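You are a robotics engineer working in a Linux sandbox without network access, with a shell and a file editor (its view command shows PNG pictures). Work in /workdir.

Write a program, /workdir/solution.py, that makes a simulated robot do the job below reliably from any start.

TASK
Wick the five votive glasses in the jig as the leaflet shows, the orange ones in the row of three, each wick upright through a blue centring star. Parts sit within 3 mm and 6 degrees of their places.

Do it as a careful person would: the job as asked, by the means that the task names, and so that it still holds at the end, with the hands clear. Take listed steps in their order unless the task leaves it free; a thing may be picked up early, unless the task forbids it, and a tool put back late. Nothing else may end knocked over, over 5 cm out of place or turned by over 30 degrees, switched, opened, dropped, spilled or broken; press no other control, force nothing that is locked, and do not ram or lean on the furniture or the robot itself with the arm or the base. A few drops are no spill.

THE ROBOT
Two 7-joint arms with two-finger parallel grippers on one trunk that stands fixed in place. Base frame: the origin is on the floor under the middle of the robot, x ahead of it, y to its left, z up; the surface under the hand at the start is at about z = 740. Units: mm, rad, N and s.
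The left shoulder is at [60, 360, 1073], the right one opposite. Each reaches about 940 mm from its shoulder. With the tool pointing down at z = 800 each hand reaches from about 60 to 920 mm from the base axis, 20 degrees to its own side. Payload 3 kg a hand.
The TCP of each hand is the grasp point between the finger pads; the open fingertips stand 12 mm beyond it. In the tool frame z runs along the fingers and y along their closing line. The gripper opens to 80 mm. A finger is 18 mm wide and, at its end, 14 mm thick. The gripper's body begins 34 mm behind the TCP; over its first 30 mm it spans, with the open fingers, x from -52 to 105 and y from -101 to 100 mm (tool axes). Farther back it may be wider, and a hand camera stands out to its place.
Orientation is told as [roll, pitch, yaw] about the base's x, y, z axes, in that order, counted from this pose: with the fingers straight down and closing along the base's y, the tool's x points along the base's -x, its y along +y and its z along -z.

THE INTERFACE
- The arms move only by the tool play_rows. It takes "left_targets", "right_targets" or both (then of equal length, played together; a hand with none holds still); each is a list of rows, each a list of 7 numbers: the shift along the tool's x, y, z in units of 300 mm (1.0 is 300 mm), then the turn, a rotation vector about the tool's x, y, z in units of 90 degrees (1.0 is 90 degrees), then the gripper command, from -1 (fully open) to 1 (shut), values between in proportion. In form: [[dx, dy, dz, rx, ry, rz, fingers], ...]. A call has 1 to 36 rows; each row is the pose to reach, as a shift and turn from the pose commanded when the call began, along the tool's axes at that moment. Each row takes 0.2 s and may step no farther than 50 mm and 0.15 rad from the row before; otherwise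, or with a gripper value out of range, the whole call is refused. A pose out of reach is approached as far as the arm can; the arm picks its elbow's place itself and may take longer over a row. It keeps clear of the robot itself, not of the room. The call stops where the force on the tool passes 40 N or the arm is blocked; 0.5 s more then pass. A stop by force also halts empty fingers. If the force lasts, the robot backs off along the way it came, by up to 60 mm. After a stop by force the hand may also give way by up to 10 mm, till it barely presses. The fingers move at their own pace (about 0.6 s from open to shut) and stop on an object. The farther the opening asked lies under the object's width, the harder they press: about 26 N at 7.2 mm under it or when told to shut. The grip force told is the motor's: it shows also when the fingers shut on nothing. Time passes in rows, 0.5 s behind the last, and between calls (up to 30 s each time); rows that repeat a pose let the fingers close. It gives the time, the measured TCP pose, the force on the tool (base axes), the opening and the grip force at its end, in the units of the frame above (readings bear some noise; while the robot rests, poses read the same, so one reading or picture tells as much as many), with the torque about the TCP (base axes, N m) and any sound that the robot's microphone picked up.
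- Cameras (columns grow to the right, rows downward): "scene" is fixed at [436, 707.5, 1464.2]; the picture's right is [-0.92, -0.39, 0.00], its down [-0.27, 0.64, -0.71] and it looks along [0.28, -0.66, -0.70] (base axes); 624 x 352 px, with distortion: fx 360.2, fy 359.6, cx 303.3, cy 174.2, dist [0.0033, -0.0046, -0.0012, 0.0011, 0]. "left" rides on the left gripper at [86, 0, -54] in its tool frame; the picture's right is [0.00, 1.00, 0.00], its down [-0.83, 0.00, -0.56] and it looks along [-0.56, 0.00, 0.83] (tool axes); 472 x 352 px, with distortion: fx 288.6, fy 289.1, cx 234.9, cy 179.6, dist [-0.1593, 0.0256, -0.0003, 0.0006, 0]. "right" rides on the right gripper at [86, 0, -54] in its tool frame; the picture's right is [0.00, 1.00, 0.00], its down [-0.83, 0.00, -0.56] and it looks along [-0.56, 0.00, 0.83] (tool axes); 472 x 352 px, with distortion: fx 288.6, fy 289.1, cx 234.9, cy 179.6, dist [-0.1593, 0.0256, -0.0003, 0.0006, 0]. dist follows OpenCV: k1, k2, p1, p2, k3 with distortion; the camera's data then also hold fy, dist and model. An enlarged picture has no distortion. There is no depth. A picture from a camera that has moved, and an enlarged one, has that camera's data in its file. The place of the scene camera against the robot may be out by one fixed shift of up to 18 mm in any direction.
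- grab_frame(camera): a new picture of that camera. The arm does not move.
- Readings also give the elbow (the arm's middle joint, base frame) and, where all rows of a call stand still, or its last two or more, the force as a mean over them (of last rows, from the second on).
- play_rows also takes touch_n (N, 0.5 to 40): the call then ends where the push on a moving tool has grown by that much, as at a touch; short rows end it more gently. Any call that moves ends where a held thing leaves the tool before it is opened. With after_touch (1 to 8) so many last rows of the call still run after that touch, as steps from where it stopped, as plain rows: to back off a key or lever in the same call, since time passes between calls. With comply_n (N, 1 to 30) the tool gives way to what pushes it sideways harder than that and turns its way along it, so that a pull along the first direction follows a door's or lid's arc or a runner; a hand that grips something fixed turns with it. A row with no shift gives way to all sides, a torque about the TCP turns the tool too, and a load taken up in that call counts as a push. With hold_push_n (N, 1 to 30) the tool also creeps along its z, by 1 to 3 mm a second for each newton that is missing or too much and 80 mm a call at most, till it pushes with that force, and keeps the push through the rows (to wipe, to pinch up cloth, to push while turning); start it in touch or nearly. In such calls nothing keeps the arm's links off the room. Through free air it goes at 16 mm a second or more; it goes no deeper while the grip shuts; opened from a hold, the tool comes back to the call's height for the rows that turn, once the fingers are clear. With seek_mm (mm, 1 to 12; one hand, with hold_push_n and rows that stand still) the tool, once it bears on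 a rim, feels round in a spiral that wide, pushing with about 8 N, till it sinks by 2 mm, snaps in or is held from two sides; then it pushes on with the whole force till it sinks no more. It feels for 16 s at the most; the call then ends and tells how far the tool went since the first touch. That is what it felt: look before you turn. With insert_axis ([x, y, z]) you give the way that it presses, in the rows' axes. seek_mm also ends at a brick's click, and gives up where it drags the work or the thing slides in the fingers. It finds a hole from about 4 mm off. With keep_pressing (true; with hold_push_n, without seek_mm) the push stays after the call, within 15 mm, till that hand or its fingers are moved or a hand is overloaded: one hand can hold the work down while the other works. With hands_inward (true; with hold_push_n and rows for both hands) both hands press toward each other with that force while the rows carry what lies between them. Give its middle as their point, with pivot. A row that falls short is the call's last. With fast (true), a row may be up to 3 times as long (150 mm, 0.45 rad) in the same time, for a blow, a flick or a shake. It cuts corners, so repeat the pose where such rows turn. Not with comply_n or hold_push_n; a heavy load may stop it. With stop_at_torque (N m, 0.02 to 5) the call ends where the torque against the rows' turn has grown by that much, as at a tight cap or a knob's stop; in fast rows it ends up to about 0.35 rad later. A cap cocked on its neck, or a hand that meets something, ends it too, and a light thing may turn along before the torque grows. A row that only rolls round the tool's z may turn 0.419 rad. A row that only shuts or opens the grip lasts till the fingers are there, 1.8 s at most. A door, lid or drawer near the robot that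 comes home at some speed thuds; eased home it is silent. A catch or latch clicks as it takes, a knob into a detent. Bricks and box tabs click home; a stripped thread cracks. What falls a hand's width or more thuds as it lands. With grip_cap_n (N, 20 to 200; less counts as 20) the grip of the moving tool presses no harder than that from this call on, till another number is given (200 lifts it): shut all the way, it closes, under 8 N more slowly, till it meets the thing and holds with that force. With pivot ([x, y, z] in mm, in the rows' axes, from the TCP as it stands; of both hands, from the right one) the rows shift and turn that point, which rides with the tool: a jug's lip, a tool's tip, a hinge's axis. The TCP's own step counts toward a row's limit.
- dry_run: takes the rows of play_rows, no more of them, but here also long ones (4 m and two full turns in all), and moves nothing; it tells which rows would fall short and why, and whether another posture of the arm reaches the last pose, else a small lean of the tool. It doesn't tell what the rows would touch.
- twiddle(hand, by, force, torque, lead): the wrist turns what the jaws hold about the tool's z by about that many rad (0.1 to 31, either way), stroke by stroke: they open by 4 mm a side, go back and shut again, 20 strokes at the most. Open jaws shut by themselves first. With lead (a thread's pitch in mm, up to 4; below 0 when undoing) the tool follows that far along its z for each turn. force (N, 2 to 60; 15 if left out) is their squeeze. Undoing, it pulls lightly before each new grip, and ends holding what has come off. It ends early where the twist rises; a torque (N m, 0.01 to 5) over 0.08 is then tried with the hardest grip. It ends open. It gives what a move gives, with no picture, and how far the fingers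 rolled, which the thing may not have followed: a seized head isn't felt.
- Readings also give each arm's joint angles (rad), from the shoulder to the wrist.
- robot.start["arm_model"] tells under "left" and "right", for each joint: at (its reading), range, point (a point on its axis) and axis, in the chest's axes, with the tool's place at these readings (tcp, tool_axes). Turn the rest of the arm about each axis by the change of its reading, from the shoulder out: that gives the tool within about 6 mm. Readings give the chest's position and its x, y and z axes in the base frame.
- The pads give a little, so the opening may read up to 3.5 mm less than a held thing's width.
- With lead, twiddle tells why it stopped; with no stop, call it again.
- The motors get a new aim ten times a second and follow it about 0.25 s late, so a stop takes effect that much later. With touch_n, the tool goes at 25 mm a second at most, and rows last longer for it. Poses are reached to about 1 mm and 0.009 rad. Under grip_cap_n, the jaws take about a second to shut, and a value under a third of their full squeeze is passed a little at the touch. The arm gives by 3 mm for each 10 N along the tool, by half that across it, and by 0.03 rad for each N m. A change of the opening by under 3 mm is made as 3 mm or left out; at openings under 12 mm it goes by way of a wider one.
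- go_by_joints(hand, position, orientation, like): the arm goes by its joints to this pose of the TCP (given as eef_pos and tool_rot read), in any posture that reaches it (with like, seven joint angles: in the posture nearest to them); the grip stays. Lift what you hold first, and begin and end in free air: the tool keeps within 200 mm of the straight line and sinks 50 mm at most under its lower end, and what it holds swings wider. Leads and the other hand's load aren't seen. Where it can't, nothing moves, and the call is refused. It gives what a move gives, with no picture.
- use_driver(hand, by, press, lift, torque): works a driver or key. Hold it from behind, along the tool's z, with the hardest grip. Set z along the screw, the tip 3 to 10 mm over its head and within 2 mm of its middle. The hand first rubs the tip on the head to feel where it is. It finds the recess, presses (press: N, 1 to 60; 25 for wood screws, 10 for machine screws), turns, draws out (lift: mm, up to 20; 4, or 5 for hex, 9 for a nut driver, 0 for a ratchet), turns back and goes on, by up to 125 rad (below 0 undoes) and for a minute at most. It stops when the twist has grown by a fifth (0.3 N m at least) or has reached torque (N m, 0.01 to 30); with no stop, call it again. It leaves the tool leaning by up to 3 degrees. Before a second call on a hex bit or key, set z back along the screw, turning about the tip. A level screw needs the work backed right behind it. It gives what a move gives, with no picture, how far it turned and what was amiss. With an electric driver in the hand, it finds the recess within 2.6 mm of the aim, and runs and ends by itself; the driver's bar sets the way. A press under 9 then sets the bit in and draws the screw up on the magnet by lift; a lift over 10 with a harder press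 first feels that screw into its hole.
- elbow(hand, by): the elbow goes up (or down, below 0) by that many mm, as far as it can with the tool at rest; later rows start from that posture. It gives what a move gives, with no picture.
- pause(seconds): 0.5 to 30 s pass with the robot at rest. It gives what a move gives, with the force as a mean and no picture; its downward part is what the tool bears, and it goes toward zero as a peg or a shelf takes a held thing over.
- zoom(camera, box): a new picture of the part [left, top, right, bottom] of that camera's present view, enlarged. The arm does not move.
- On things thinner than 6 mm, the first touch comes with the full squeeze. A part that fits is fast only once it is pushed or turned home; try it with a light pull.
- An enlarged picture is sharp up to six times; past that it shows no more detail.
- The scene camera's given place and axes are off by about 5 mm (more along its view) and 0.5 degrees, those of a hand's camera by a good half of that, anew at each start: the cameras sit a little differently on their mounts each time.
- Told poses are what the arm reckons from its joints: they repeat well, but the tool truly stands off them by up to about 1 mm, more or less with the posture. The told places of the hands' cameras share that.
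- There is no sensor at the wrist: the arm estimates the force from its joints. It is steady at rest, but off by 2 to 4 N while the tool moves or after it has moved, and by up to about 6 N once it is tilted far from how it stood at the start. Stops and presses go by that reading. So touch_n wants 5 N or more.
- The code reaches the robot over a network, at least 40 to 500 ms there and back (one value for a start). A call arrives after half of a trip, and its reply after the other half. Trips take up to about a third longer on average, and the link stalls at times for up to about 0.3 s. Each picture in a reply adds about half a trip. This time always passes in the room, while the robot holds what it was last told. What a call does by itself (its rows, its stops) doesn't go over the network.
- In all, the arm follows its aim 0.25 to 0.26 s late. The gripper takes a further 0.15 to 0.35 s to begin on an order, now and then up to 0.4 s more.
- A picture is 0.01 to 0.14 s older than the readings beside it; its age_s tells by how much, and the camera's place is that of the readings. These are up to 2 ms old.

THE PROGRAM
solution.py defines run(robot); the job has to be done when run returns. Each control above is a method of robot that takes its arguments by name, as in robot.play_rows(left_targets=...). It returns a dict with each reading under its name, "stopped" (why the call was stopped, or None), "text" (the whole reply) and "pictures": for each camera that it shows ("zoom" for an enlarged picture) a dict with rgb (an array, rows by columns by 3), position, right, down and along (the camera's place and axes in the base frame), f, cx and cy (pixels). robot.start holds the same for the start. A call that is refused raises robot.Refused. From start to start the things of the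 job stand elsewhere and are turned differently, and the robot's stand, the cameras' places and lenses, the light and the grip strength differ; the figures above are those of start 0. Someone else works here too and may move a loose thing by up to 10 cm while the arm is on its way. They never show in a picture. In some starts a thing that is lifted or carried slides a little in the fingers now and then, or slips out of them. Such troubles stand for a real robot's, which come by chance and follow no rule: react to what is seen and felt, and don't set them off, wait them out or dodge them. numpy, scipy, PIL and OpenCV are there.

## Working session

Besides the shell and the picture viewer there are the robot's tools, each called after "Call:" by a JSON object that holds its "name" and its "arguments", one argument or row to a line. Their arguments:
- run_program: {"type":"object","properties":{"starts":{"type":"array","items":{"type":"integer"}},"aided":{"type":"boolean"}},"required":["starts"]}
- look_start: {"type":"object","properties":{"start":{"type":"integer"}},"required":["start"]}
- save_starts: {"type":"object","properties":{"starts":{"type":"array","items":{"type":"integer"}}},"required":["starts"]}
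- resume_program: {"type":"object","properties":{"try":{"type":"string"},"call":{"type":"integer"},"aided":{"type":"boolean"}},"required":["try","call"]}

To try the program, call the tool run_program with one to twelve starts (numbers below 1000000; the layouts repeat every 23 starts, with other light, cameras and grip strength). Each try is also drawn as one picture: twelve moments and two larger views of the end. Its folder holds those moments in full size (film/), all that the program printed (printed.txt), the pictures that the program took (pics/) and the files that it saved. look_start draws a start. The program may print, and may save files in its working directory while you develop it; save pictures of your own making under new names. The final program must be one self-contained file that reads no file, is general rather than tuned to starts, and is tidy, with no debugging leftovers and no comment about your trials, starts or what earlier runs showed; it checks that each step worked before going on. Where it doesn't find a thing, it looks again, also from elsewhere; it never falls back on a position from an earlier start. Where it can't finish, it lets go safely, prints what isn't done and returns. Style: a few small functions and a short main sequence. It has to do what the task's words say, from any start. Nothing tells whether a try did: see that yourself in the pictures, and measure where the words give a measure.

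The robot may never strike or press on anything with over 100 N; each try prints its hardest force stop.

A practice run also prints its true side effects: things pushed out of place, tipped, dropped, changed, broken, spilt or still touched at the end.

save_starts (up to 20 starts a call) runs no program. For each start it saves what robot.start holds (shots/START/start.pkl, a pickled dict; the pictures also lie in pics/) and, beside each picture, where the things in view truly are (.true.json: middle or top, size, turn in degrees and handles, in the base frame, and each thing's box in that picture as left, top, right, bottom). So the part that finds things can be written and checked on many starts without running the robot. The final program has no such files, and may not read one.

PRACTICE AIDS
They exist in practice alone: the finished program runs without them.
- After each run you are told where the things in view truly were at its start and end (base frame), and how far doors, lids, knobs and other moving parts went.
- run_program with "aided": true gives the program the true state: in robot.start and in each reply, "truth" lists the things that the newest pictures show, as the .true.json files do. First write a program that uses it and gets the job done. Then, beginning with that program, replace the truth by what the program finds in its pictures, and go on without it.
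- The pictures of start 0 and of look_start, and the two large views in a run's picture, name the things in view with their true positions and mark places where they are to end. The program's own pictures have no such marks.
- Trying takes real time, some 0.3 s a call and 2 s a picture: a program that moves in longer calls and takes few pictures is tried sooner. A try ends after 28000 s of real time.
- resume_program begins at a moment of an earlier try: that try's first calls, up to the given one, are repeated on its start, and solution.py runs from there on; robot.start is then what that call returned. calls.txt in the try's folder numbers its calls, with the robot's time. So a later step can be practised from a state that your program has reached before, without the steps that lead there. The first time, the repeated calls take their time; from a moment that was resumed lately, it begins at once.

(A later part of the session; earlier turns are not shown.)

```bash
cd /workdir && cat src/d_finding.py src/e_hand.py src/f_planning.py
```

```text
# ---------------------------------------------------------------- finding things

CELL = 3.0
XS, YS = np.arange(280, 1100, CELL), np.arange(-640, 800, CELL)
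GROUND = np.stack(np.meshgrid(XS, YS, [0.0], indexing="ij"), axis=-1)[:, :, 0]


def toned(view, kind):
    """1 where the picture has the thing's colour, 0 elsewhere, NaN behind the fingers."""
    layer = view.layers[kind.colour]
    return ((layer > kind.tone[0]) & (layer < kind.tone[1])) + 0 * layer


def find_slabs(views, kind, count):
    """Poses of the jig or the boards, by sliding their shape over a plan view."""
    tone, _ = agreed(np.array([sample(toned(v, kind), v.project(GROUND + UP * (TABLE + kind.height))) for v in views]))
    tone = np.nan_to_num(2 * tone - 1)
    offsets = block(*[np.arange(-67, 68) * CELL] * 2, [0]).reshape(135, 135, 3)
    yaws, scores = np.radians(np.arange(0, 180, 3)), []
    for yaw in yaws:
        beyond = np.max((np.abs(offsets @ yawed(yaw)) - kind.pieces[0].max(axis=0))[..., :2], axis=-1)
        scores.append(cv2.filter2D(tone, -1, np.float32((beyond < 0) - 2.0 * ((beyond >= 0) & (beyond < 16)))))
    scores, slabs = np.array(scores), []
    for _ in range(count):
        k, i, j = np.unravel_index(np.argmax(scores), scores.shape)
        slabs.append(Pose(GROUND[i, j] + TABLE * UP, yawed(yaws[k])))
        scores[:, norm(GROUND - GROUND[i, j]) < 240] = -np.inf
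    return slabs


def peaks(points, scores, least, apart):
    """The best points, strongest first, no two of them closer than apart in plan."""
    keep = scores > least
    points, found = points[keep][np.argsort(-scores[keep])], []
    while len(points):
        found.append(points[0])
        points = points[norm((points - points[0])[:, :2]) > apart]
    return found


def find_blobs(views, kind, points):
    """Those of the points that lie deep inside the thing's colour in the views."""
    covers = []
    for view in views:
        tone, scale = toned(view, kind), view.scale(view.camera.p * [1, 1, 0] + BOARD * UP)
        cover = cv2.GaussianBlur(np.nan_to_num(tone), (0, 0), min(0.3 * kind.width * scale, 20)) + 0 * tone
        covers.append(sample(cover, view.project(points)))
    cover, seen = agreed(np.array(covers), 0.3)
    score = (cover + np.nansum(covers, axis=0) / np.maximum(seen, 1)) / 2
    return peaks(points, score * (seen > 1), 0.55, 44)


def find_stems(views, points):
    """Those of the points over which a thin upright line shows in the views."""
    strengths = []
    for view in views:
        below = view.camera.p * [1, 1, 0] + BOARD * UP
        pixels = np.moveaxis(np.indices(view.raw.shape[:2])[::-1], 0, -1).astype(float)
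        normals = unit(pixels - view.project(below[None])) @ QUARTER_TURN
        lines = np.minimum(ridge(view.layers["all"], 1.3 * view.scale(below) + 1.5)(pixels, normals), 0.15)
        strengths.append(np.mean([sample(lines, view.project(points + z * UP)) for z in range(20, 70, 6)], axis=0))
    strength, seen = agreed(np.array(strengths))
    return peaks(points, strength * (seen > 1), 0.04, 25)


def guesses(kind, middle):
    """Poses to start a fit from, for a glass or star seen round this point."""
    if kind is WICK:
        axes = [np.eye(3)]
    elif kind is STAR:
        rolls, spins = grid([0, np.pi], np.radians(np.arange(0, 120, 20)))
        axes = yawed(spins) @ turn(np.outer(rolls, [1, 0, 0]))
    else:
        tilts, headings = grid(np.radians([35, 80]), np.radians(np.arange(0, 360, 45)))
        axes = np.r_[[np.eye(3)], yawed(headings) @ turn(np.outer(tilts, [1, 0, 0]))]
    return [Pose(middle - R[:, 2] * kind.height * 0.5, R) for R in axes]


def recognise(views, kind, starts):
    """The best fit from several starting poses, with a glass turned so that its mouth is where it shows."""
    fits = [fit(views, kind, start, (10, 6, 3, 1.5)) for start in starts]
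    pose, quality = fit(views, kind, max(fits, key=lambda f: f[1])[0], (2, 1, 1))
    if kind in GLASSES:
        turned = fit(views, kind, pose.nudged([0, 0, 60, np.pi, 0, 0]), (1,))[0]
        pose = max(pose, turned, key=lambda p: mouth_evidence(views, p))
    return pose, quality


# ---------------------------------------------------------------- one arm

SHUT = 0.0


class Hand:
    """One arm with its gripper and camera."""

    def __init__(self, robot, side):
        self.robot, self.side, self.lens = robot, side, robot.start["pictures"][side]
        model = robot.start["arm_model"][side]
        self.shoulder = np.add(robot.start["chest position"], model["point"][0])
        self.roll_sense = np.sign(np.dot(model["axis"][6], model["tool_axes"][2]))
        self.roll_range = model["range"][6]
        self.note(robot.start)
        lens_axes = Rotation.from_matrix(np.c_[self.lens["right"], self.lens["down"], self.lens["along"]])
        self.told_mount = self.mount = self.pose.inverse() @ Pose(np.array(self.lens["position"]), lens_axes.as_matrix())
        self.opening = 80.0     # as last ordered
        self.grey = 0.0         # the camera's colour cast
        self.jig = None         # where this hand sees the jig
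        self.load = None        # the part that it holds, posed in the tool's frame

    def note(self, reply):
        axes = Rotation.from_euler("xyz", reply[self.side + "_tool_rot"]).as_matrix() @ POINTING_DOWN
        self.pose, self.width = Pose(np.array(reply[self.side + "_eef_pos"], float), axes), reply[self.side + "_width"]

    def posture(self, poses):
        """With the elbow up: the span from shoulder to wrist, and the wrist's twist, bend and roll."""
        upper, fore, z = 326.6, 392.7, poses.axis
        flange = poses.p - 207 * z - self.shoulder
        forearm = flange
        for _ in range(7):
            outward = unit(forearm - dot(forearm, z)[..., None] * z)
            wrist = flange - 88 * outward
            span, level = norm(wrist), unit(wrist * [1, 1, 0])
            dip = np.arccos(np.clip((span ** 2 + fore ** 2 - upper ** 2) / (2 * span * fore), -1, 1))
            slope = (np.arcsin(wrist[..., 2] / span) - dip - 0.212)[..., None]
            forearm = np.cos(slope) * level + np.sin(slope) * UP
        twist = np.arccos(np.clip(dot(np.cross(outward, z), np.cross(UP, level)), -1, 1))
        roll = self.roll_sense * np.arctan2(dot(poses.R[..., 1], outward), -dot(poses.R[..., 0], outward))
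        return span, twist, np.arccos(np.clip(dot(forearm, z), -1, 1)), wrap(roll - np.mean(self.roll_range))

    def strain(self, poses):
        """How awkward the poses are for the arm; infinite where they are out of reach."""
        span, twist, bend, roll = self.posture(poses)
        spare_roll = np.ptp(self.roll_range) / 2 - np.abs(roll)
        spares = np.array([(705 - span) / 70, (span - 280) / 60, (2.2 - twist) / 1.2, (bend - 0.25) / 0.3,
                           (2.8 - bend) / 0.4, (spare_roll - 0.25) / 0.7])
        return np.where(spares.min(axis=0) > 0, 2 * np.sum(np.maximum(1 - spares, 0) ** 2, axis=0) + 0.03 * roll ** 2, np.inf)

    def path(self, start, goal, shares):
        """Poses on the way to the goal, rolling round the side on which the wrist has room."""
        rolls = [self.posture(blend(start, goal, np.linspace(0, 1, 25), way))[3] for way in (False, True)]
        return blend(start, goal, shares, np.abs(np.diff(rolls[0])).max() > max(np.pi, np.abs(np.diff(rolls[1])).max()))

    def play(self, path, **options):
        """Move through the poses, and tell why the arm stopped short, if it did."""
        local = self.pose.inverse() @ path
        rows = np.c_[local.p / 300, Rotation.from_matrix(local.R).as_rotvec() / (np.pi / 2),
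                     np.full(len(local.p), 1 - self.opening / 40)]
        reply = self.robot.play_rows(**{self.side + "_targets": rows.tolist()}, **options)
        self.note(reply)
        return reply["stopped"]

    def glide(self, goal, step=40.0, **options):
        """Move in a straight line, starting and ending gently. Gives None, or why the arm stopped short."""
        turns = self.path(self.pose, goal, np.linspace(0, 1, 25)).R
        angle = 24 * Rotation.from_matrix(np.swapaxes(turns[:-1], 1, 2) @ turns[1:]).magnitude().max()
        count = int(max(norm(goal.p - self.pose.p) / step, angle / 0.12)) + 3
        pace = np.minimum(np.minimum(np.arange(count) + 1, count - np.arange(count)), 2.5)
        path = self.path(self.pose, goal, np.cumsum(pace) / pace.sum())
        for first in range(0, count, 22):
            stopped = self.play(path[first:first + 22], **options)
            if stopped:
                return stopped

    def move(self, goal, step=40.0, **options):
        """Glide to the goal and make sure of having arrived."""
        stopped = self.glide(goal, step, **options)
        if stopped or norm(goal.p - self.pose.p) > 5:
            raise Trouble(f"the {self.side} hand stopped short: {stopped or 'out of reach'}")

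    def settle(self, goal):
        """Take out what is left of a move's error."""
        for _ in range(2):
            if norm(goal.p - self.pose.p) > 0.5:
                self.play(goal[None])

    def grip(self, opening):
        self.opening = opening
        self.play(self.pose[None][[0] * 3])

    def picture(self, point=None, radius=None):
        """The camera's whole view, or an enlarged one of what lies within radius of a point."""
        size = np.array(self.lens["rgb"].shape[1::-1])
        half = centre = size / 2
        if point is not None:
            x, y, depth = (self.pose @ self.told_mount).inverse().carry(point[None])[0]
            ray = np.array([x, y]) / depth
            bent = ray * np.polyval([self.lens["dist"][1], self.lens["dist"][0], 1], ray @ ray)
            half = half * np.clip(radius * self.lens["f"] / depth / half[1], 1 / 6, 1)
            centre = np.clip(bent * self.lens["f"] + [self.lens["cx"], self.lens["cy"]], half, size - half)
        box = np.round(np.r_[centre - half, centre + half]).astype(int).tolist()
        return View(self, self.robot.zoom(camera=self.side, box=box)["pictures"]["zoom"])


# ---------------------------------------------------------------- planning

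APPROACH = 45.0
SPINS = np.radians(np.arange(0, 360, 15))
HAND_BODY = np.r_[block([-25, -8, 8, 25], np.linspace(-100, 100, 13), [-34]),
                  block([-32, 32], np.linspace(-100, 100, 9), [-65, -100]),
                  block([-52], [-35, -12, 12, 35], [-40, -60, -80]),
                  block([50, 72, 91], [-14, 0, 14], [-45]), block([109], [-14, 0, 14], [-69]),
                  np.concatenate([circle(50, z, 10) for z in (-130, -180, -230, -280)])]
FINGER_POINTS = np.r_[block([-9, 0, 9], [0, 7, 14], [12]), block([-10, 10], [0, 18], [-5]), block([-12, 12], [25], [-23])]


def cells(points):
    return (points[..., :2] - [XS[0], YS[0]]) / CELL


def stamp(heights, points):
    """Raise the height map under a convex thing to the thing's top."""
    cover = np.zeros(heights.shape, np.uint8)
    cv2.fillConvexPoly(cover, cv2.convexHull(np.round(cells(points)[:, ::-1]).astype(np.int32)), 1)
    heights[cover > 0] = np.maximum(heights[cover > 0], points[:, 2].max())


class Relief:
    """A height map of everything that a hand has to keep clear of."""

    def __init__(self, ground, parts=()):
        heights = ground.copy()
        for part in parts:
            for piece in [cylinder(6, 0, 82), WICK.pieces[0]] if part.kind is WICK else part.kind.pieces:
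                stamp(heights, part.pose.carry(piece))
        self.widened = {margin: cv2.dilate(heights, cv2.getStructuringElement(cv2.MORPH_ELLIPSE, (2 * margin + 1,) * 2))
                        for margin in (0, 1, 3, 7)}

    def height(self, points, margin=0):
        """The height under the points, with everything widened by so many cells."""
        index = np.clip(np.round(cells(points)).astype(int), 0, [len(XS) - 1, len(YS) - 1])
        return self.widened[margin][index[..., 0], index[..., 1]]

    def clearance(self, points, margin):
        return np.min(points[..., 2] - self.height(points, margin), axis=-1)

    def crowding(self, tools, opening):
        """The cost of having the hand at these poses; infinite where it would touch something."""
        points = tools.carry(hand_points(opening))
        tight, loose = self.clearance(points, 1), self.clearance(points, 3)
        return np.where(tight > 1, 0.3 * np.clip(6 - loose, 0, 8), np.inf)


def hand_points(opening):
    finger = FINGER_POINTS + [0, opening / 2, 0]
    return np.r_[HAND_BODY, finger, finger * [1, -1, 1]]


def effort(hand, tools, relief, opening):
    """The cost of working at these tool poses: reach, lean and nearness to other things."""
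    cost = hand.strain(tools) + ((180 - tools.tilt) / 25) ** 2 + (tools.R[..., 2, 1] / 0.25) ** 2
    possible = np.isfinite(cost)
    cost[possible] += relief.crowding(tools[possible], opening)
    return cost


def backed_off(tools, distance):
    return tools.shifted(-distance * tools.axis)


def grasps(kind):
    """Tool poses in a part's frame, by style (rows) and by spin about the part's axis (columns)."""
    steepest = {STAR: 30, WICK: 90}.get(kind, 140)
    pitch, height, back = grid(np.radians(np.arange(-steepest, steepest + 1, 10)), kind.grips, [0, 3])
    styles = backed_off(Pose(np.outer(height, UP), hand_axes(0 * pitch, pitch)), back[:, None])
    behind = -styles.inverse().carry(np.concatenate(kind.pieces))[..., 2].min(axis=1)
    styles, back = styles[behind < 31], back[behind < 31]
    return Pose(np.zeros((len(SPINS), 3)), yawed(SPINS)) @ styles[:, None], 0.2 * back


def best_grasp(hand, part, goals, goal_costs, relief):
    """The cheapest grasp with which the hand can take the part and put it at one of the goals, and its cost."""
    options, extra = grasps(part.kind)
    tools = part.pose @ options
    costs = effort(hand, tools, relief, part.kind.opening) + extra[:, None]
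    costs += 0.3 * effort(hand, backed_off(tools, APPROACH), relief, part.kind.opening)
    if part.kind is not STAR:
        costs[costs > costs.min(axis=1, keepdims=True)] = np.inf
    best = (np.inf, None)
    for index in zip(*np.unravel_index(np.argsort(costs, axis=None), costs.shape)):
        if costs[index] >= best[0]:
            break
        cost = costs[index] + np.min(effort(hand, goals @ options[index], relief, part.kind.width + 12) + goal_costs)
        best = min(best, (cost, options[index]), key=lambda b: b[0])
    return best


def viewpoints(hand, point, distance, count, relief):
    """Tool poses from which the camera sees the point from well-separated directions."""
    yaw, pitch, aside = grid(SPINS, [-0.3, -0.1, 0.1, 0.3, 0.5], [0, 0.3])
    axes = hand_axes(yaw, pitch)
    lens = hand.mount.p + (hand.mount.axis + aside[:, None] * hand.mount.R[:, 1]) * distance
    tools = Pose(point - (axes @ lens[..., None])[..., 0], axes)
    sight = unit((tools @ hand.mount).p - point)
    hidden = relief.clearance(point + sight[:, None] * np.arange(60, distance, 10)[:, None], 3) < 8
    costs = hand.strain(tools) + 3 * hidden + 3 * aside + 2 * pitch ** 2 + 10 * (sight[:, 2] - 0.85) ** 2
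    costs[relief.clearance(tools.carry(hand_points(80)), 7) < 20] = np.inf
    roll, chosen = hand.posture(tools)[3], []
    for _ in range(count):
        near = sum(np.maximum(0.7 - norm(sight - sight[k]), 0) ** 2 for k in chosen)
        far = np.abs(roll - (roll[chosen[-1]] if chosen else hand.posture(hand.pose)[3]))
        chosen.append(np.argmin(costs + 25 * near + 0.15 * far))
    if not np.isfinite(costs[chosen]).all():
        raise Trouble(f"the {hand.side} hand cannot look there")
    return [tools[k] for k in sorted(chosen, key=lambda k: abs(roll[k] - roll[chosen[0]]))]
```

```bash
cd /workdir && cat src/g_bench.py src/h_job.py dev/wrap.py dev/mk.sh
```

```text
# ---------------------------------------------------------------- knowing the table

SURVEY = {"left": [(620, 50, 1120, -0.35), (560, 250, 1120, -0.35), (690, 250, 1100, -0.35), (690, 480, 1100, -0.35),
                   (560, 500, 1120, -0.35)],
          "right": [(560, -250, 1100, -0.35), (690, -250, 1080, -0.35), (720, -300, 990, 0.1), (720, -130, 990, 0.1),
                    (620, -30, 1100, -0.35)]}
CONVINCING = 0.6


class Bench:
    """The two hands, and what they know of the table: its relief, the loose parts and what stands in each pocket."""

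    def __init__(self, robot):
        self.left, self.right = self.hands = [Hand(robot, side) for side in ("left", "right")]
        self.ground = np.full(GROUND.shape[:2], TABLE + 150)
        self.far_edge = None
        self.loose = []
        self.stacks = [[None] * 3 for _ in POCKETS]

    def other(self, hand):
        return self.right if hand is self.left else self.left

    def relief(self, without=None):
        return Relief(self.ground, [part for part in sum(self.stacks, self.loose) if part and part is not without])

    def forget(self, part):
        self.loose = [other for other in self.loose if other is not part]
        self.stacks = [[None if other is part else other for other in stack] for stack in self.stacks]

    def travel(self, hand, goal):
        """Up, across and down to the goal, no higher than the things on the way make necessary."""
        points = hand_points(hand.opening)
        if hand.load:
            points = np.r_[points, hand.load.pose.carry(np.concatenate(hand.load.kind.pieces))]
        way = hand.path(hand.pose, goal, np.linspace(0, 1, 60))
        lack = 12 - self.relief().clearance(way.carry(points), 7)
        cruise = np.max(way.p[:, 2] + lack, where=lack > 0, initial=TABLE)
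        for pose in (hand.pose, goal):
            if cruise > pose.p[2]:
                hand.move(pose.shifted((cruise - pose.p[2]) * UP))
        hand.move(goal)

    def park(self, hand):
        rest = Pose(np.array([430, np.copysign(400, hand.shoulder[1]), 1080]), hand_axes(0.0))
        if norm(hand.pose.p - rest.p) > 10:
            self.travel(hand, rest)

    def visit(self, hand, poses):
        """Take the hand to each of the poses in turn, with the other one out of the way."""
        self.park(self.other(hand))
        if hand.opening < 80 and not hand.load:
            self.travel(hand, hand.pose.shifted(UP))
            hand.opening = 80
        for pose in poses:
            self.travel(hand, pose)
            yield

    def look(self, hand, point, radius, count, distance=230):
        """Enlarged views of a place from several sides."""
        poses = viewpoints(hand, point, distance, count, self.relief())
        return [hand.picture(point, radius) for _ in self.visit(hand, poses)]

    def survey(self):
        """Look over the whole table with both hands, and find the jig, the boards and all loose parts."""
        views = []
        for hand in self.hands:
            poses = [Pose(np.array(place[:3], float), hand_axes(0.0, place[3])) for place in SURVEY[hand.side]]
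            own = [hand.picture() for _ in self.visit(hand, poses)]
            hand.grey = table_colour(own)
            views += own
        jig = find_slabs(views, JIG, 1)[0]
        for hand in self.hands[::-1]:
            self.calibrate(hand, jig, [view for view in views if view.hand is hand])
        boards = [fit(views, TRAY, board, (10, 5, 2), ON_THE_LEVEL)[0] for board in find_slabs(views, TRAY, 2)]
        self.map_ground(sorted(boards, key=lambda board: board.p[1]))
        self.loose = [part for kind in (*GLASSES, WICK, STAR) for part in self.find_loose(views, kind)]

    def calibrate(self, hand, jig, views):
        """Fit the jig's place and the camera's mount together, from views all round the jig."""
        if not hand.jig or fit(views, JIG, hand.jig, (1.5,), ON_THE_LEVEL[:0])[1] < CONVINCING:
            views = views + self.look(hand, jig.p + 30 * UP, 175, 4, 330)
        jig, _ = fit(views, JIG, jig, (12, 6, 3), ON_THE_LEVEL)
        jig, _ = max((fit(views, JIG, jig.nudged([0, 0, 0, 0, 0, half]), (4, 2), ON_THE_LEVEL) for half in (0, np.pi)),
                     key=lambda found: found[1])
        hand.jig, quality = fit(views, JIG, jig, (8, 5, 3, 2, 1.5, 1.5), ON_THE_LEVEL, calibrate=not hand.jig)
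        if quality < CONVINCING:
            hand.jig, hand.mount = None, hand.told_mount
            raise Trouble("the jig was not recognised")

    def map_ground(self, boards):
        """The table with the jig and the boards on it, and the leaflet and the tub that stand behind the boards."""
        self.far_edge = boards[0].p[0] + 140
        behind, y = GROUND[..., 0] - self.far_edge, GROUND[..., 1]
        self.ground = TABLE + np.maximum(np.maximum(behind - 8, 0) / 0.56, 115 * ((behind > 12) & (y > boards[1].p[1] - 70)))
        for kind, pose in ((TRAY, boards[0]), (TRAY, boards[1]), (JIG, self.left.jig)):
            stamp(self.ground, pose.carry(kind.pieces[0]))

    def find_loose(self, views, kind):
        """The parts of a kind that the views show, other than those known to be in a pocket."""
        xs, ys = np.arange(340, self.far_edge + 10, 4), np.arange(-480, 700, 4)
        if kind is WICK:
            spots = find_stems([view for view in views if view.hand is self.right], block(xs, ys, [752]))
            spots = [spot + (Relief(self.ground).height(spot) - 752 + 40) * UP for spot in spots[:12]]
        else:
            spots = find_blobs(views, kind, block(xs, ys, TABLE + kind.height / 2 + np.arange(-4, 35, 7)))
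        placed = [part for part in sum(self.stacks, []) if part and part.kind is kind]
        found = []
        for spot in spots:
            if all(norm((part.middle - spot)[:2]) > 25 for part in placed):
                pose, quality = recognise(showing(views, spot), kind, guesses(kind, spot))
                found.append((quality, Part(kind, pose if quality > 0.4 else guesses(kind, spot)[0])))
        found.sort(key=lambda entry: -entry[0])
        return [part for _, part in found[:(POCKET_COLOURS.count(kind) or len(POCKETS)) - len(placed)]]

    def locate(self, hand, part):
        """Measure a loose part's pose from close by."""
        kind, around = part.kind, np.arange(-24, 25, 3)
        views = self.look(hand, part.middle, 45 if kind is STAR else 62, 3)
        if kind is WICK:
            spots = [spot + 41 * UP for spot in find_stems(views, part.pose.p + block(around, around, [0]))]
        else:
            spots = find_blobs(views, kind, part.middle + block(around, around, [-8, 0, 8]))
        pose, quality = recognise(views, kind, [part.pose] + sum((guesses(kind, spot) for spot in spots[:1]), []))
        if quality < CONVINCING:
            raise Trouble(f"the {kind.name} is not where it was seen")
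        part.pose = pose

    def inspect(self, hand, slot, count):
        """See what stands in a pocket, up to the given layer. Gives the place of each layer."""
        pocket = hand.jig.carry(POCKETS)[slot] * [1, 1, 0]
        views = self.look(hand, pocket + UP * (775, 805, 810)[count - 1], 66, 2)
        jig, _ = fit(views, JIG, hand.jig, (4, 2, 1), ON_THE_LEVEL[:2])
        axis, places = jig.carry(POCKETS)[slot] * [1, 1, 0], []
        for layer, kind in enumerate((POCKET_COLOURS[slot], WICK, STAR)[:count]):
            places.append(Pose(axis + kind.seat * UP, jig.R))
            pose, quality = recognise(views, kind, [places[-1]])
            self.stacks[slot][layer] = Part(kind, pose) if quality > CONVINCING else None
            if layer == 0 and quality > CONVINCING:
                axis = pose.p * [1, 1, 0]
        return places


def table_colour(views):
    """The colour cast of a camera, from the bare grey strip of table in front of the boards."""
    strip = block(np.arange(370, 440, 10), np.arange(-400, 600, 10), [TABLE])
    colours = np.concatenate([sample(view.raw, view.project(strip)) for view in views])
    return np.nanmedian(colours - colours[:, 1:2], axis=0)


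def showing(views, point):
    return [view for view in views if np.isfinite(sample(view.raw, view.project(point[None]))).all()] or views


# ---------------------------------------------------------------- handling parts

TOUCH = 9.0


def spun(pose, kind):
    """All the poses in which a part counts as standing at this one."""
    spins = THIRDS if kind is STAR else SPINS
    return pose @ Pose(np.zeros((len(spins), 3)), yawed(spins))


def free_spots(relief, count):
    """Clear places on the front of the table, which both hands reach."""
    spots = block(np.arange(440, 560, 20), np.arange(-120, 260, 20), [TABLE])
    room = ndimage.distance_transform_edt(relief.widened[0] <= TABLE) * CELL
    room = room[tuple(np.round(cells(spots)).astype(int).T)]
    scores = np.minimum(room, 130) - 0.1 * norm(spots - [520, 40, TABLE])
    return np.array(peaks(spots, np.where(room > 50, scores, 0), 0, 70)[:count])


def standing(relief):
    """Poses in which a part can be stood aside."""
    spots = free_spots(relief, 6)
    return Pose(np.repeat(spots, len(SPINS), axis=0), np.tile(yawed(SPINS), (len(spots), 1, 1)))


def lying(relief):
    """Poses in which a glass can be laid aside, with its mouth to the left or right, where it is easy to take."""
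    spots = free_spots(relief, 2)
    spot, heading, spin = grid(np.arange(len(spots)), np.radians([-30, 0, 30, 150, 180, 210]), SPINS)
    axes = yawed(heading) @ turn([np.pi / 2, 0, 0]) @ yawed(spin)
    return Pose(spots[spot] + 25 * UP - 30 * axes[..., 2], axes)


def plan(bench, part, placer, place):
    """The best next move for a part: to its place, or else aside, upright if that can be done.
    Gives the hand, the grasp and the poses at which the part may be put down."""
    relief, hands = bench.relief(without=part), (placer, bench.other(placer))
    choices = [(placer, spun(place, part.kind))] if place and part.pose.tilt < 35 else []
    choices += [(hand, standing(relief)) for hand in hands]
    choices += [(hand, lying(relief)) for hand in hands if part.kind in GLASSES]
    for hand, goals in choices:
        cost, grasp = best_grasp(hand, part, goals, 0, relief)
        if np.isfinite(cost):
            return hand, grasp, goals
    raise Trouble(f"no hand can take the {part.kind.name}")


def check_load(hand):
    """Measure how the held part sits between the fingers."""
    part, tool = hand.load, hand.pose
    pose = tool @ part.pose
    freedom = np.r_[np.c_[tool.R.T[[0, 2]], np.zeros((2, 3))], np.c_[np.zeros((2, 3)), [tool.R[:, 1], pose.axis]]]
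    view = hand.picture(pose.p + pose.axis * part.kind.height / 2, 62)
    starts = [pose] + [tool.nudged([0, 0, 0, 0, angle, 0]) @ part.pose for angle in (-0.25, 0.25)]
    fits = [fit([view], part.kind, start, (8, 4, 2, 1, 1), freedom[:3 + (part.kind is STAR)]) for start in starts]
    pose, quality = max(fits, key=lambda found: found[1])
    if quality < 0.45:
        raise Trouble(f"the {part.kind.name} is not seen in the hand")
    part.pose = tool.inverse() @ pose


def pick(bench, hand, part, grasp):
    kind, tool = part.kind, part.pose @ grasp
    hand.opening = kind.opening
    bench.travel(hand, backed_off(tool, APPROACH))
    if fit([hand.picture(part.middle, 62)], kind, part.pose, (2, 1.5), ANYHOW[:0])[1] < 0.3:
        raise Trouble(f"the {kind.name} has been moved")
    hand.move(tool, touch_n=TOUCH)
    hand.settle(tool)
    hand.grip(SHUT)
    if abs(hand.width - kind.width + 1.5) > 4:
        raise Trouble(f"the fingers missed the {kind.name}")
    bench.forget(part)
    hand.load = Part(kind, grasp.inverse(), part.tries)


def put(bench, hand, goals):
    """Carry the held part to the handiest of the goals, lower it until it bears, and let go."""
    part, relief = hand.load, bench.relief()
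    opening = part.kind.width + 12
    goal = goals[np.argmin(effort(hand, goals @ part.pose.inverse(), relief, opening))]
    hover = 12 - relief.clearance(goal.carry(np.concatenate(part.kind.pieces)), 1)
    bench.travel(hand, (goal @ part.pose.inverse()).shifted(hover * UP))
    check_load(hand)
    tool = goal @ part.pose.inverse()
    hand.move(tool.shifted(hover * UP))
    hand.settle(tool.shifted(hover * UP))
    hand.glide(tool.shifted(-UP), 3, touch_n=TOUCH)
    if hand.pose.p[2] > tool.p[2] + 3:
        raise Trouble(f"the {part.kind.name} did not go down all the way")
    hand.grip(opening)
    hand.load, part.pose = None, goal
    bench.loose.append(part)


def shift(bench, part, placer, place=None):
    """Move a part one step: to its place if that can be done at once, else aside."""
    part.tries += 1
    measured_by, (hand, grasp, goals) = None, plan(bench, part, placer, place)
    for _ in bench.hands:
        if hand is not measured_by:
            bench.locate(hand, part)
            measured_by, (hand, grasp, goals) = hand, plan(bench, part, placer, place)
    pick(bench, hand, part, grasp)
    put(bench, hand, goals)


def recover(bench):
    """After a mishap: set down what is still held, open the hands, and find everything again."""
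    for hand in bench.hands:
        if hand.load:
            try:
                bench.travel(hand, hand.pose.shifted(UP))
                check_load(hand)
                put(bench, hand, standing(bench.relief()))
            except Trouble:
                hand.load = None
        if hand.opening == SHUT:
            hand.grip(hand.width + 14)
    bench.survey()


# ---------------------------------------------------------------- the job

def placer_for(bench, kind, slot):
    """The hand that serves a pocket: the one on the part's side of the table, unless the pocket is too far for it."""
    hand = bench.left if kind in GLASSES else bench.right
    point = hand.jig.carry(POCKETS)[slot] * [1, 1, 0] + (kind.seat + kind.grips[0]) * UP
    axes = hand_axes(*grid(SPINS, np.radians([-20, -10, 0, 10, 20])))
    return hand if hand.strain(Pose(point + 0 * axes[..., 0], axes)).min() < 1.5 else bench.other(hand)


def seated(part, place):
    if part is None:
        return False
    offset, spin = part.pose.p - place.p, np.arctan2(*(place.R.T @ part.pose.R)[1::-1, 0])
    aligned = part.kind is not STAR or abs(np.degrees(wrap(spin, THIRDS[1]))) < 4.5
    return aligned and norm(offset[:2]) < 2 and abs(offset[2]) < 2.5 and part.pose.tilt < 4


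def advance(bench, slot, count):
    """Inspect a pocket and make one move toward having its first layers right. True if they already are."""
    kinds = (POCKET_COLOURS[slot], WICK, STAR)
    hand = placer_for(bench, kinds[count - 1], slot)
    places = bench.inspect(hand, slot, count)
    stack = bench.stacks[slot]
    bench.loose = [part for part in bench.loose if norm((part.pose.p - places[0].p)[:2]) > 8]
    layer = next((layer for layer in range(count) if not seated(stack[layer], places[layer])), None)
    if layer is None:
        return True
    above = [part for part in stack[layer + 1:] if part]
    spare = [part for part in bench.loose if part.kind is kinds[layer]]
    if above:
        shift(bench, above[-1], hand)
    elif stack[layer] or spare:
        shift(bench, stack[layer] or min(spare, key=lambda part: part.pose.tilt + 0.1 * part.pose.p[0]), hand, places[layer])
    else:
        raise Trouble(f"no {kinds[layer].name} was found")
    return False


def build(bench, slot, count):
    """Work on a pocket until its first layers are seen to be right."""
    for _ in range(7):
        try:
            if advance(bench, slot, count):
                return True
        except Trouble as trouble:
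            print(trouble)
            recover(bench)
    return False


def run(robot):
    bench = Bench(robot)
    bench.survey()
    for count in (1, 2, 3):
        for slot in range(len(POCKETS)):
            build(bench, slot, count)
    for hand in bench.hands:
        bench.park(hand)


# ==== development wrapper
import pickle as _pk, time as _time, traceback as _tb
np.set_printoptions(precision=2, suppress=True, linewidth=220)
_LOG = None; _VIEWS = []; _EV = []; _TRUTH = []; _N = [0]; _T = [0]
def _log(*a):
    _LOG.write(f'[{_N[0]} {_T[0]:.0f}s] ' + ' '.join(str(x) for x in a) + '\n'); _LOG.flush()
def _ps(p):
    return f'{np.round(p.p,1)} ax{np.round(p.axis,3)*100} yaw{np.degrees(np.arctan2(p.R[1,0],p.R[0,0])):.1f}'
class _Spy:
    def __init__(s, r): s.r = r; s.start = r.start; s.Refused = r.Refused
    def __getattr__(s, n):
        def f(**k):
            o = getattr(s.r, n)(**k); _N[0] += 1; _T[0] = o.get('t', _T[0])
            if n == 'zoom': _TRUTH.append(o.get('truth'))
            else:
                side = k.get('hand') or ('left' if 'left_targets' in k else 'right')
                opt = {a: b for a, b in k.items() if 'targets' not in a}
                if side + '_eef_pos' in o:
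                    _log('   .', n[:4], side[0], len(k.get(side + '_targets', [])), o[side + '_eef_pos'], np.degrees(o[side + '_tool_rot']).round(0), 'w', o[side + '_width'], 'F', o[side + '_ft_force'], 'q', np.round(o[side + '_joint angles'], 1), opt or '', ('STOP ' + str(o['stopped'])) if o['stopped'] else '')
                ex = [l for l in o['text'].split('\n') if not any(l.startswith(x) for x in ('t:', 'left_', 'right_', 'chest', 'truth')) and l.strip()]
                if any(w in o['text'].lower() for w in ('sound', 'heard', 'thud', 'click', 'short')): _log('   text:', ex)
            return o
        return f
_vi = View.__init__
def _vinit(self, hand, picture):
    _vi(self, hand, picture); self.id = len(_VIEWS)
    _VIEWS.append(dict(side=hand.side, p=hand.pose.p, R=hand.pose.R, width=hand.width, f=picture['f'], cx=picture['cx'], cy=picture['cy'], png=cv2.imencode('.png', picture['rgb'])[1], call=_N[0], truth=_TRUTH[-1] if _TRUTH else None))
View.__init__ = _vinit
_depth = [0]
def _hook(name):
    f = globals()[name]
    def g(views, kind, start, *a, **k):
        _depth[0] += 1
        try: o = f(views, kind, start, *a, **k)
        finally: _depth[0] -= 1
        if not _depth[0]:
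            first = start[0] if isinstance(start, list) else start
            _EV.append(dict(fn=name, views=[v.id for v in views], kind=kind.name, p0=first.p, R0=first.R, p=o[0].p, R=o[0].R, q=o[1], call=_N[0]))
            _log(f'  {name}#{len(_EV)-1}', kind.name, 'v', [v.id for v in views], _ps(o[0]), 'd', np.round(o[0].p - first.p, 1), f'q{o[1]:.2f}')
        return o
    globals()[name] = g
_hook('fit'); _hook('recognise')
def _trace(name, show):
    f = globals()[name]
    def g(*a, **k):
        _log(name.upper(), show(*a, **k))
        try: return f(*a, **k)
        except Trouble as e: _log('!! TROUBLE in', name, e); raise
    globals()[name] = g
_trace('advance', lambda b, s, c, *a: f'slot {s} count {c}')
_trace('pick', lambda b, h, p, g: f'{h.side} {p.kind.name} {_ps(p.pose)} tool {_ps(p.pose @ g)} theta {180-g.tilt:.0f}')
_trace('put', lambda b, h, g, *a: f'{h.side} {len(g.p)} goals {_ps(g[0])}')
_trace('recover', lambda b, *a: '')
_cl = check_load
def check_load(hand, *a):
    before = hand.load.pose; o = _cl(hand, *a); after = hand.load.pose
    _log('HOLD', hand.load.kind.name, 'foot moved', np.round(after.p - before.p, 1), 'turn', np.degrees(Rotation.from_matrix(after.R @ before.R.T).as_rotvec()).round(1)); return o
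_bi = Bench.__init__; _B = []
def _binit(self, robot): _bi(self, robot); _B.append(self)
Bench.__init__ = _binit
_run = run
def run(robot):
    global _LOG
    _LOG = open('log.txt', 'w'); t0 = _time.process_time()
    try: _run(_Spy(robot))
    except Exception: _log('CRASH', _tb.format_exc()); print('CRASH', _tb.format_exc()[-300:])
    _log('END cpu', round(_time.process_time() - t0))
    _pk.dump(dict(views=_VIEWS, ev=_EV, hands={h.side: dict(grey=h.grey, mp=h.mount.p, mR=h.mount.R, tp=h.told_mount.p, tR=h.told_mount.R, jig=h.jig and (h.jig.p, h.jig.R)) for h in _B[0].hands}), open('data.pkl', 'wb'))
#!/bin/sh
cd /workdir; cat src/*.py > solution.py; [ "$1" = final ] || cat dev/wrap.py $1 >> solution.py; python3 -m py_compile solution.py && wc -l solution.py
```

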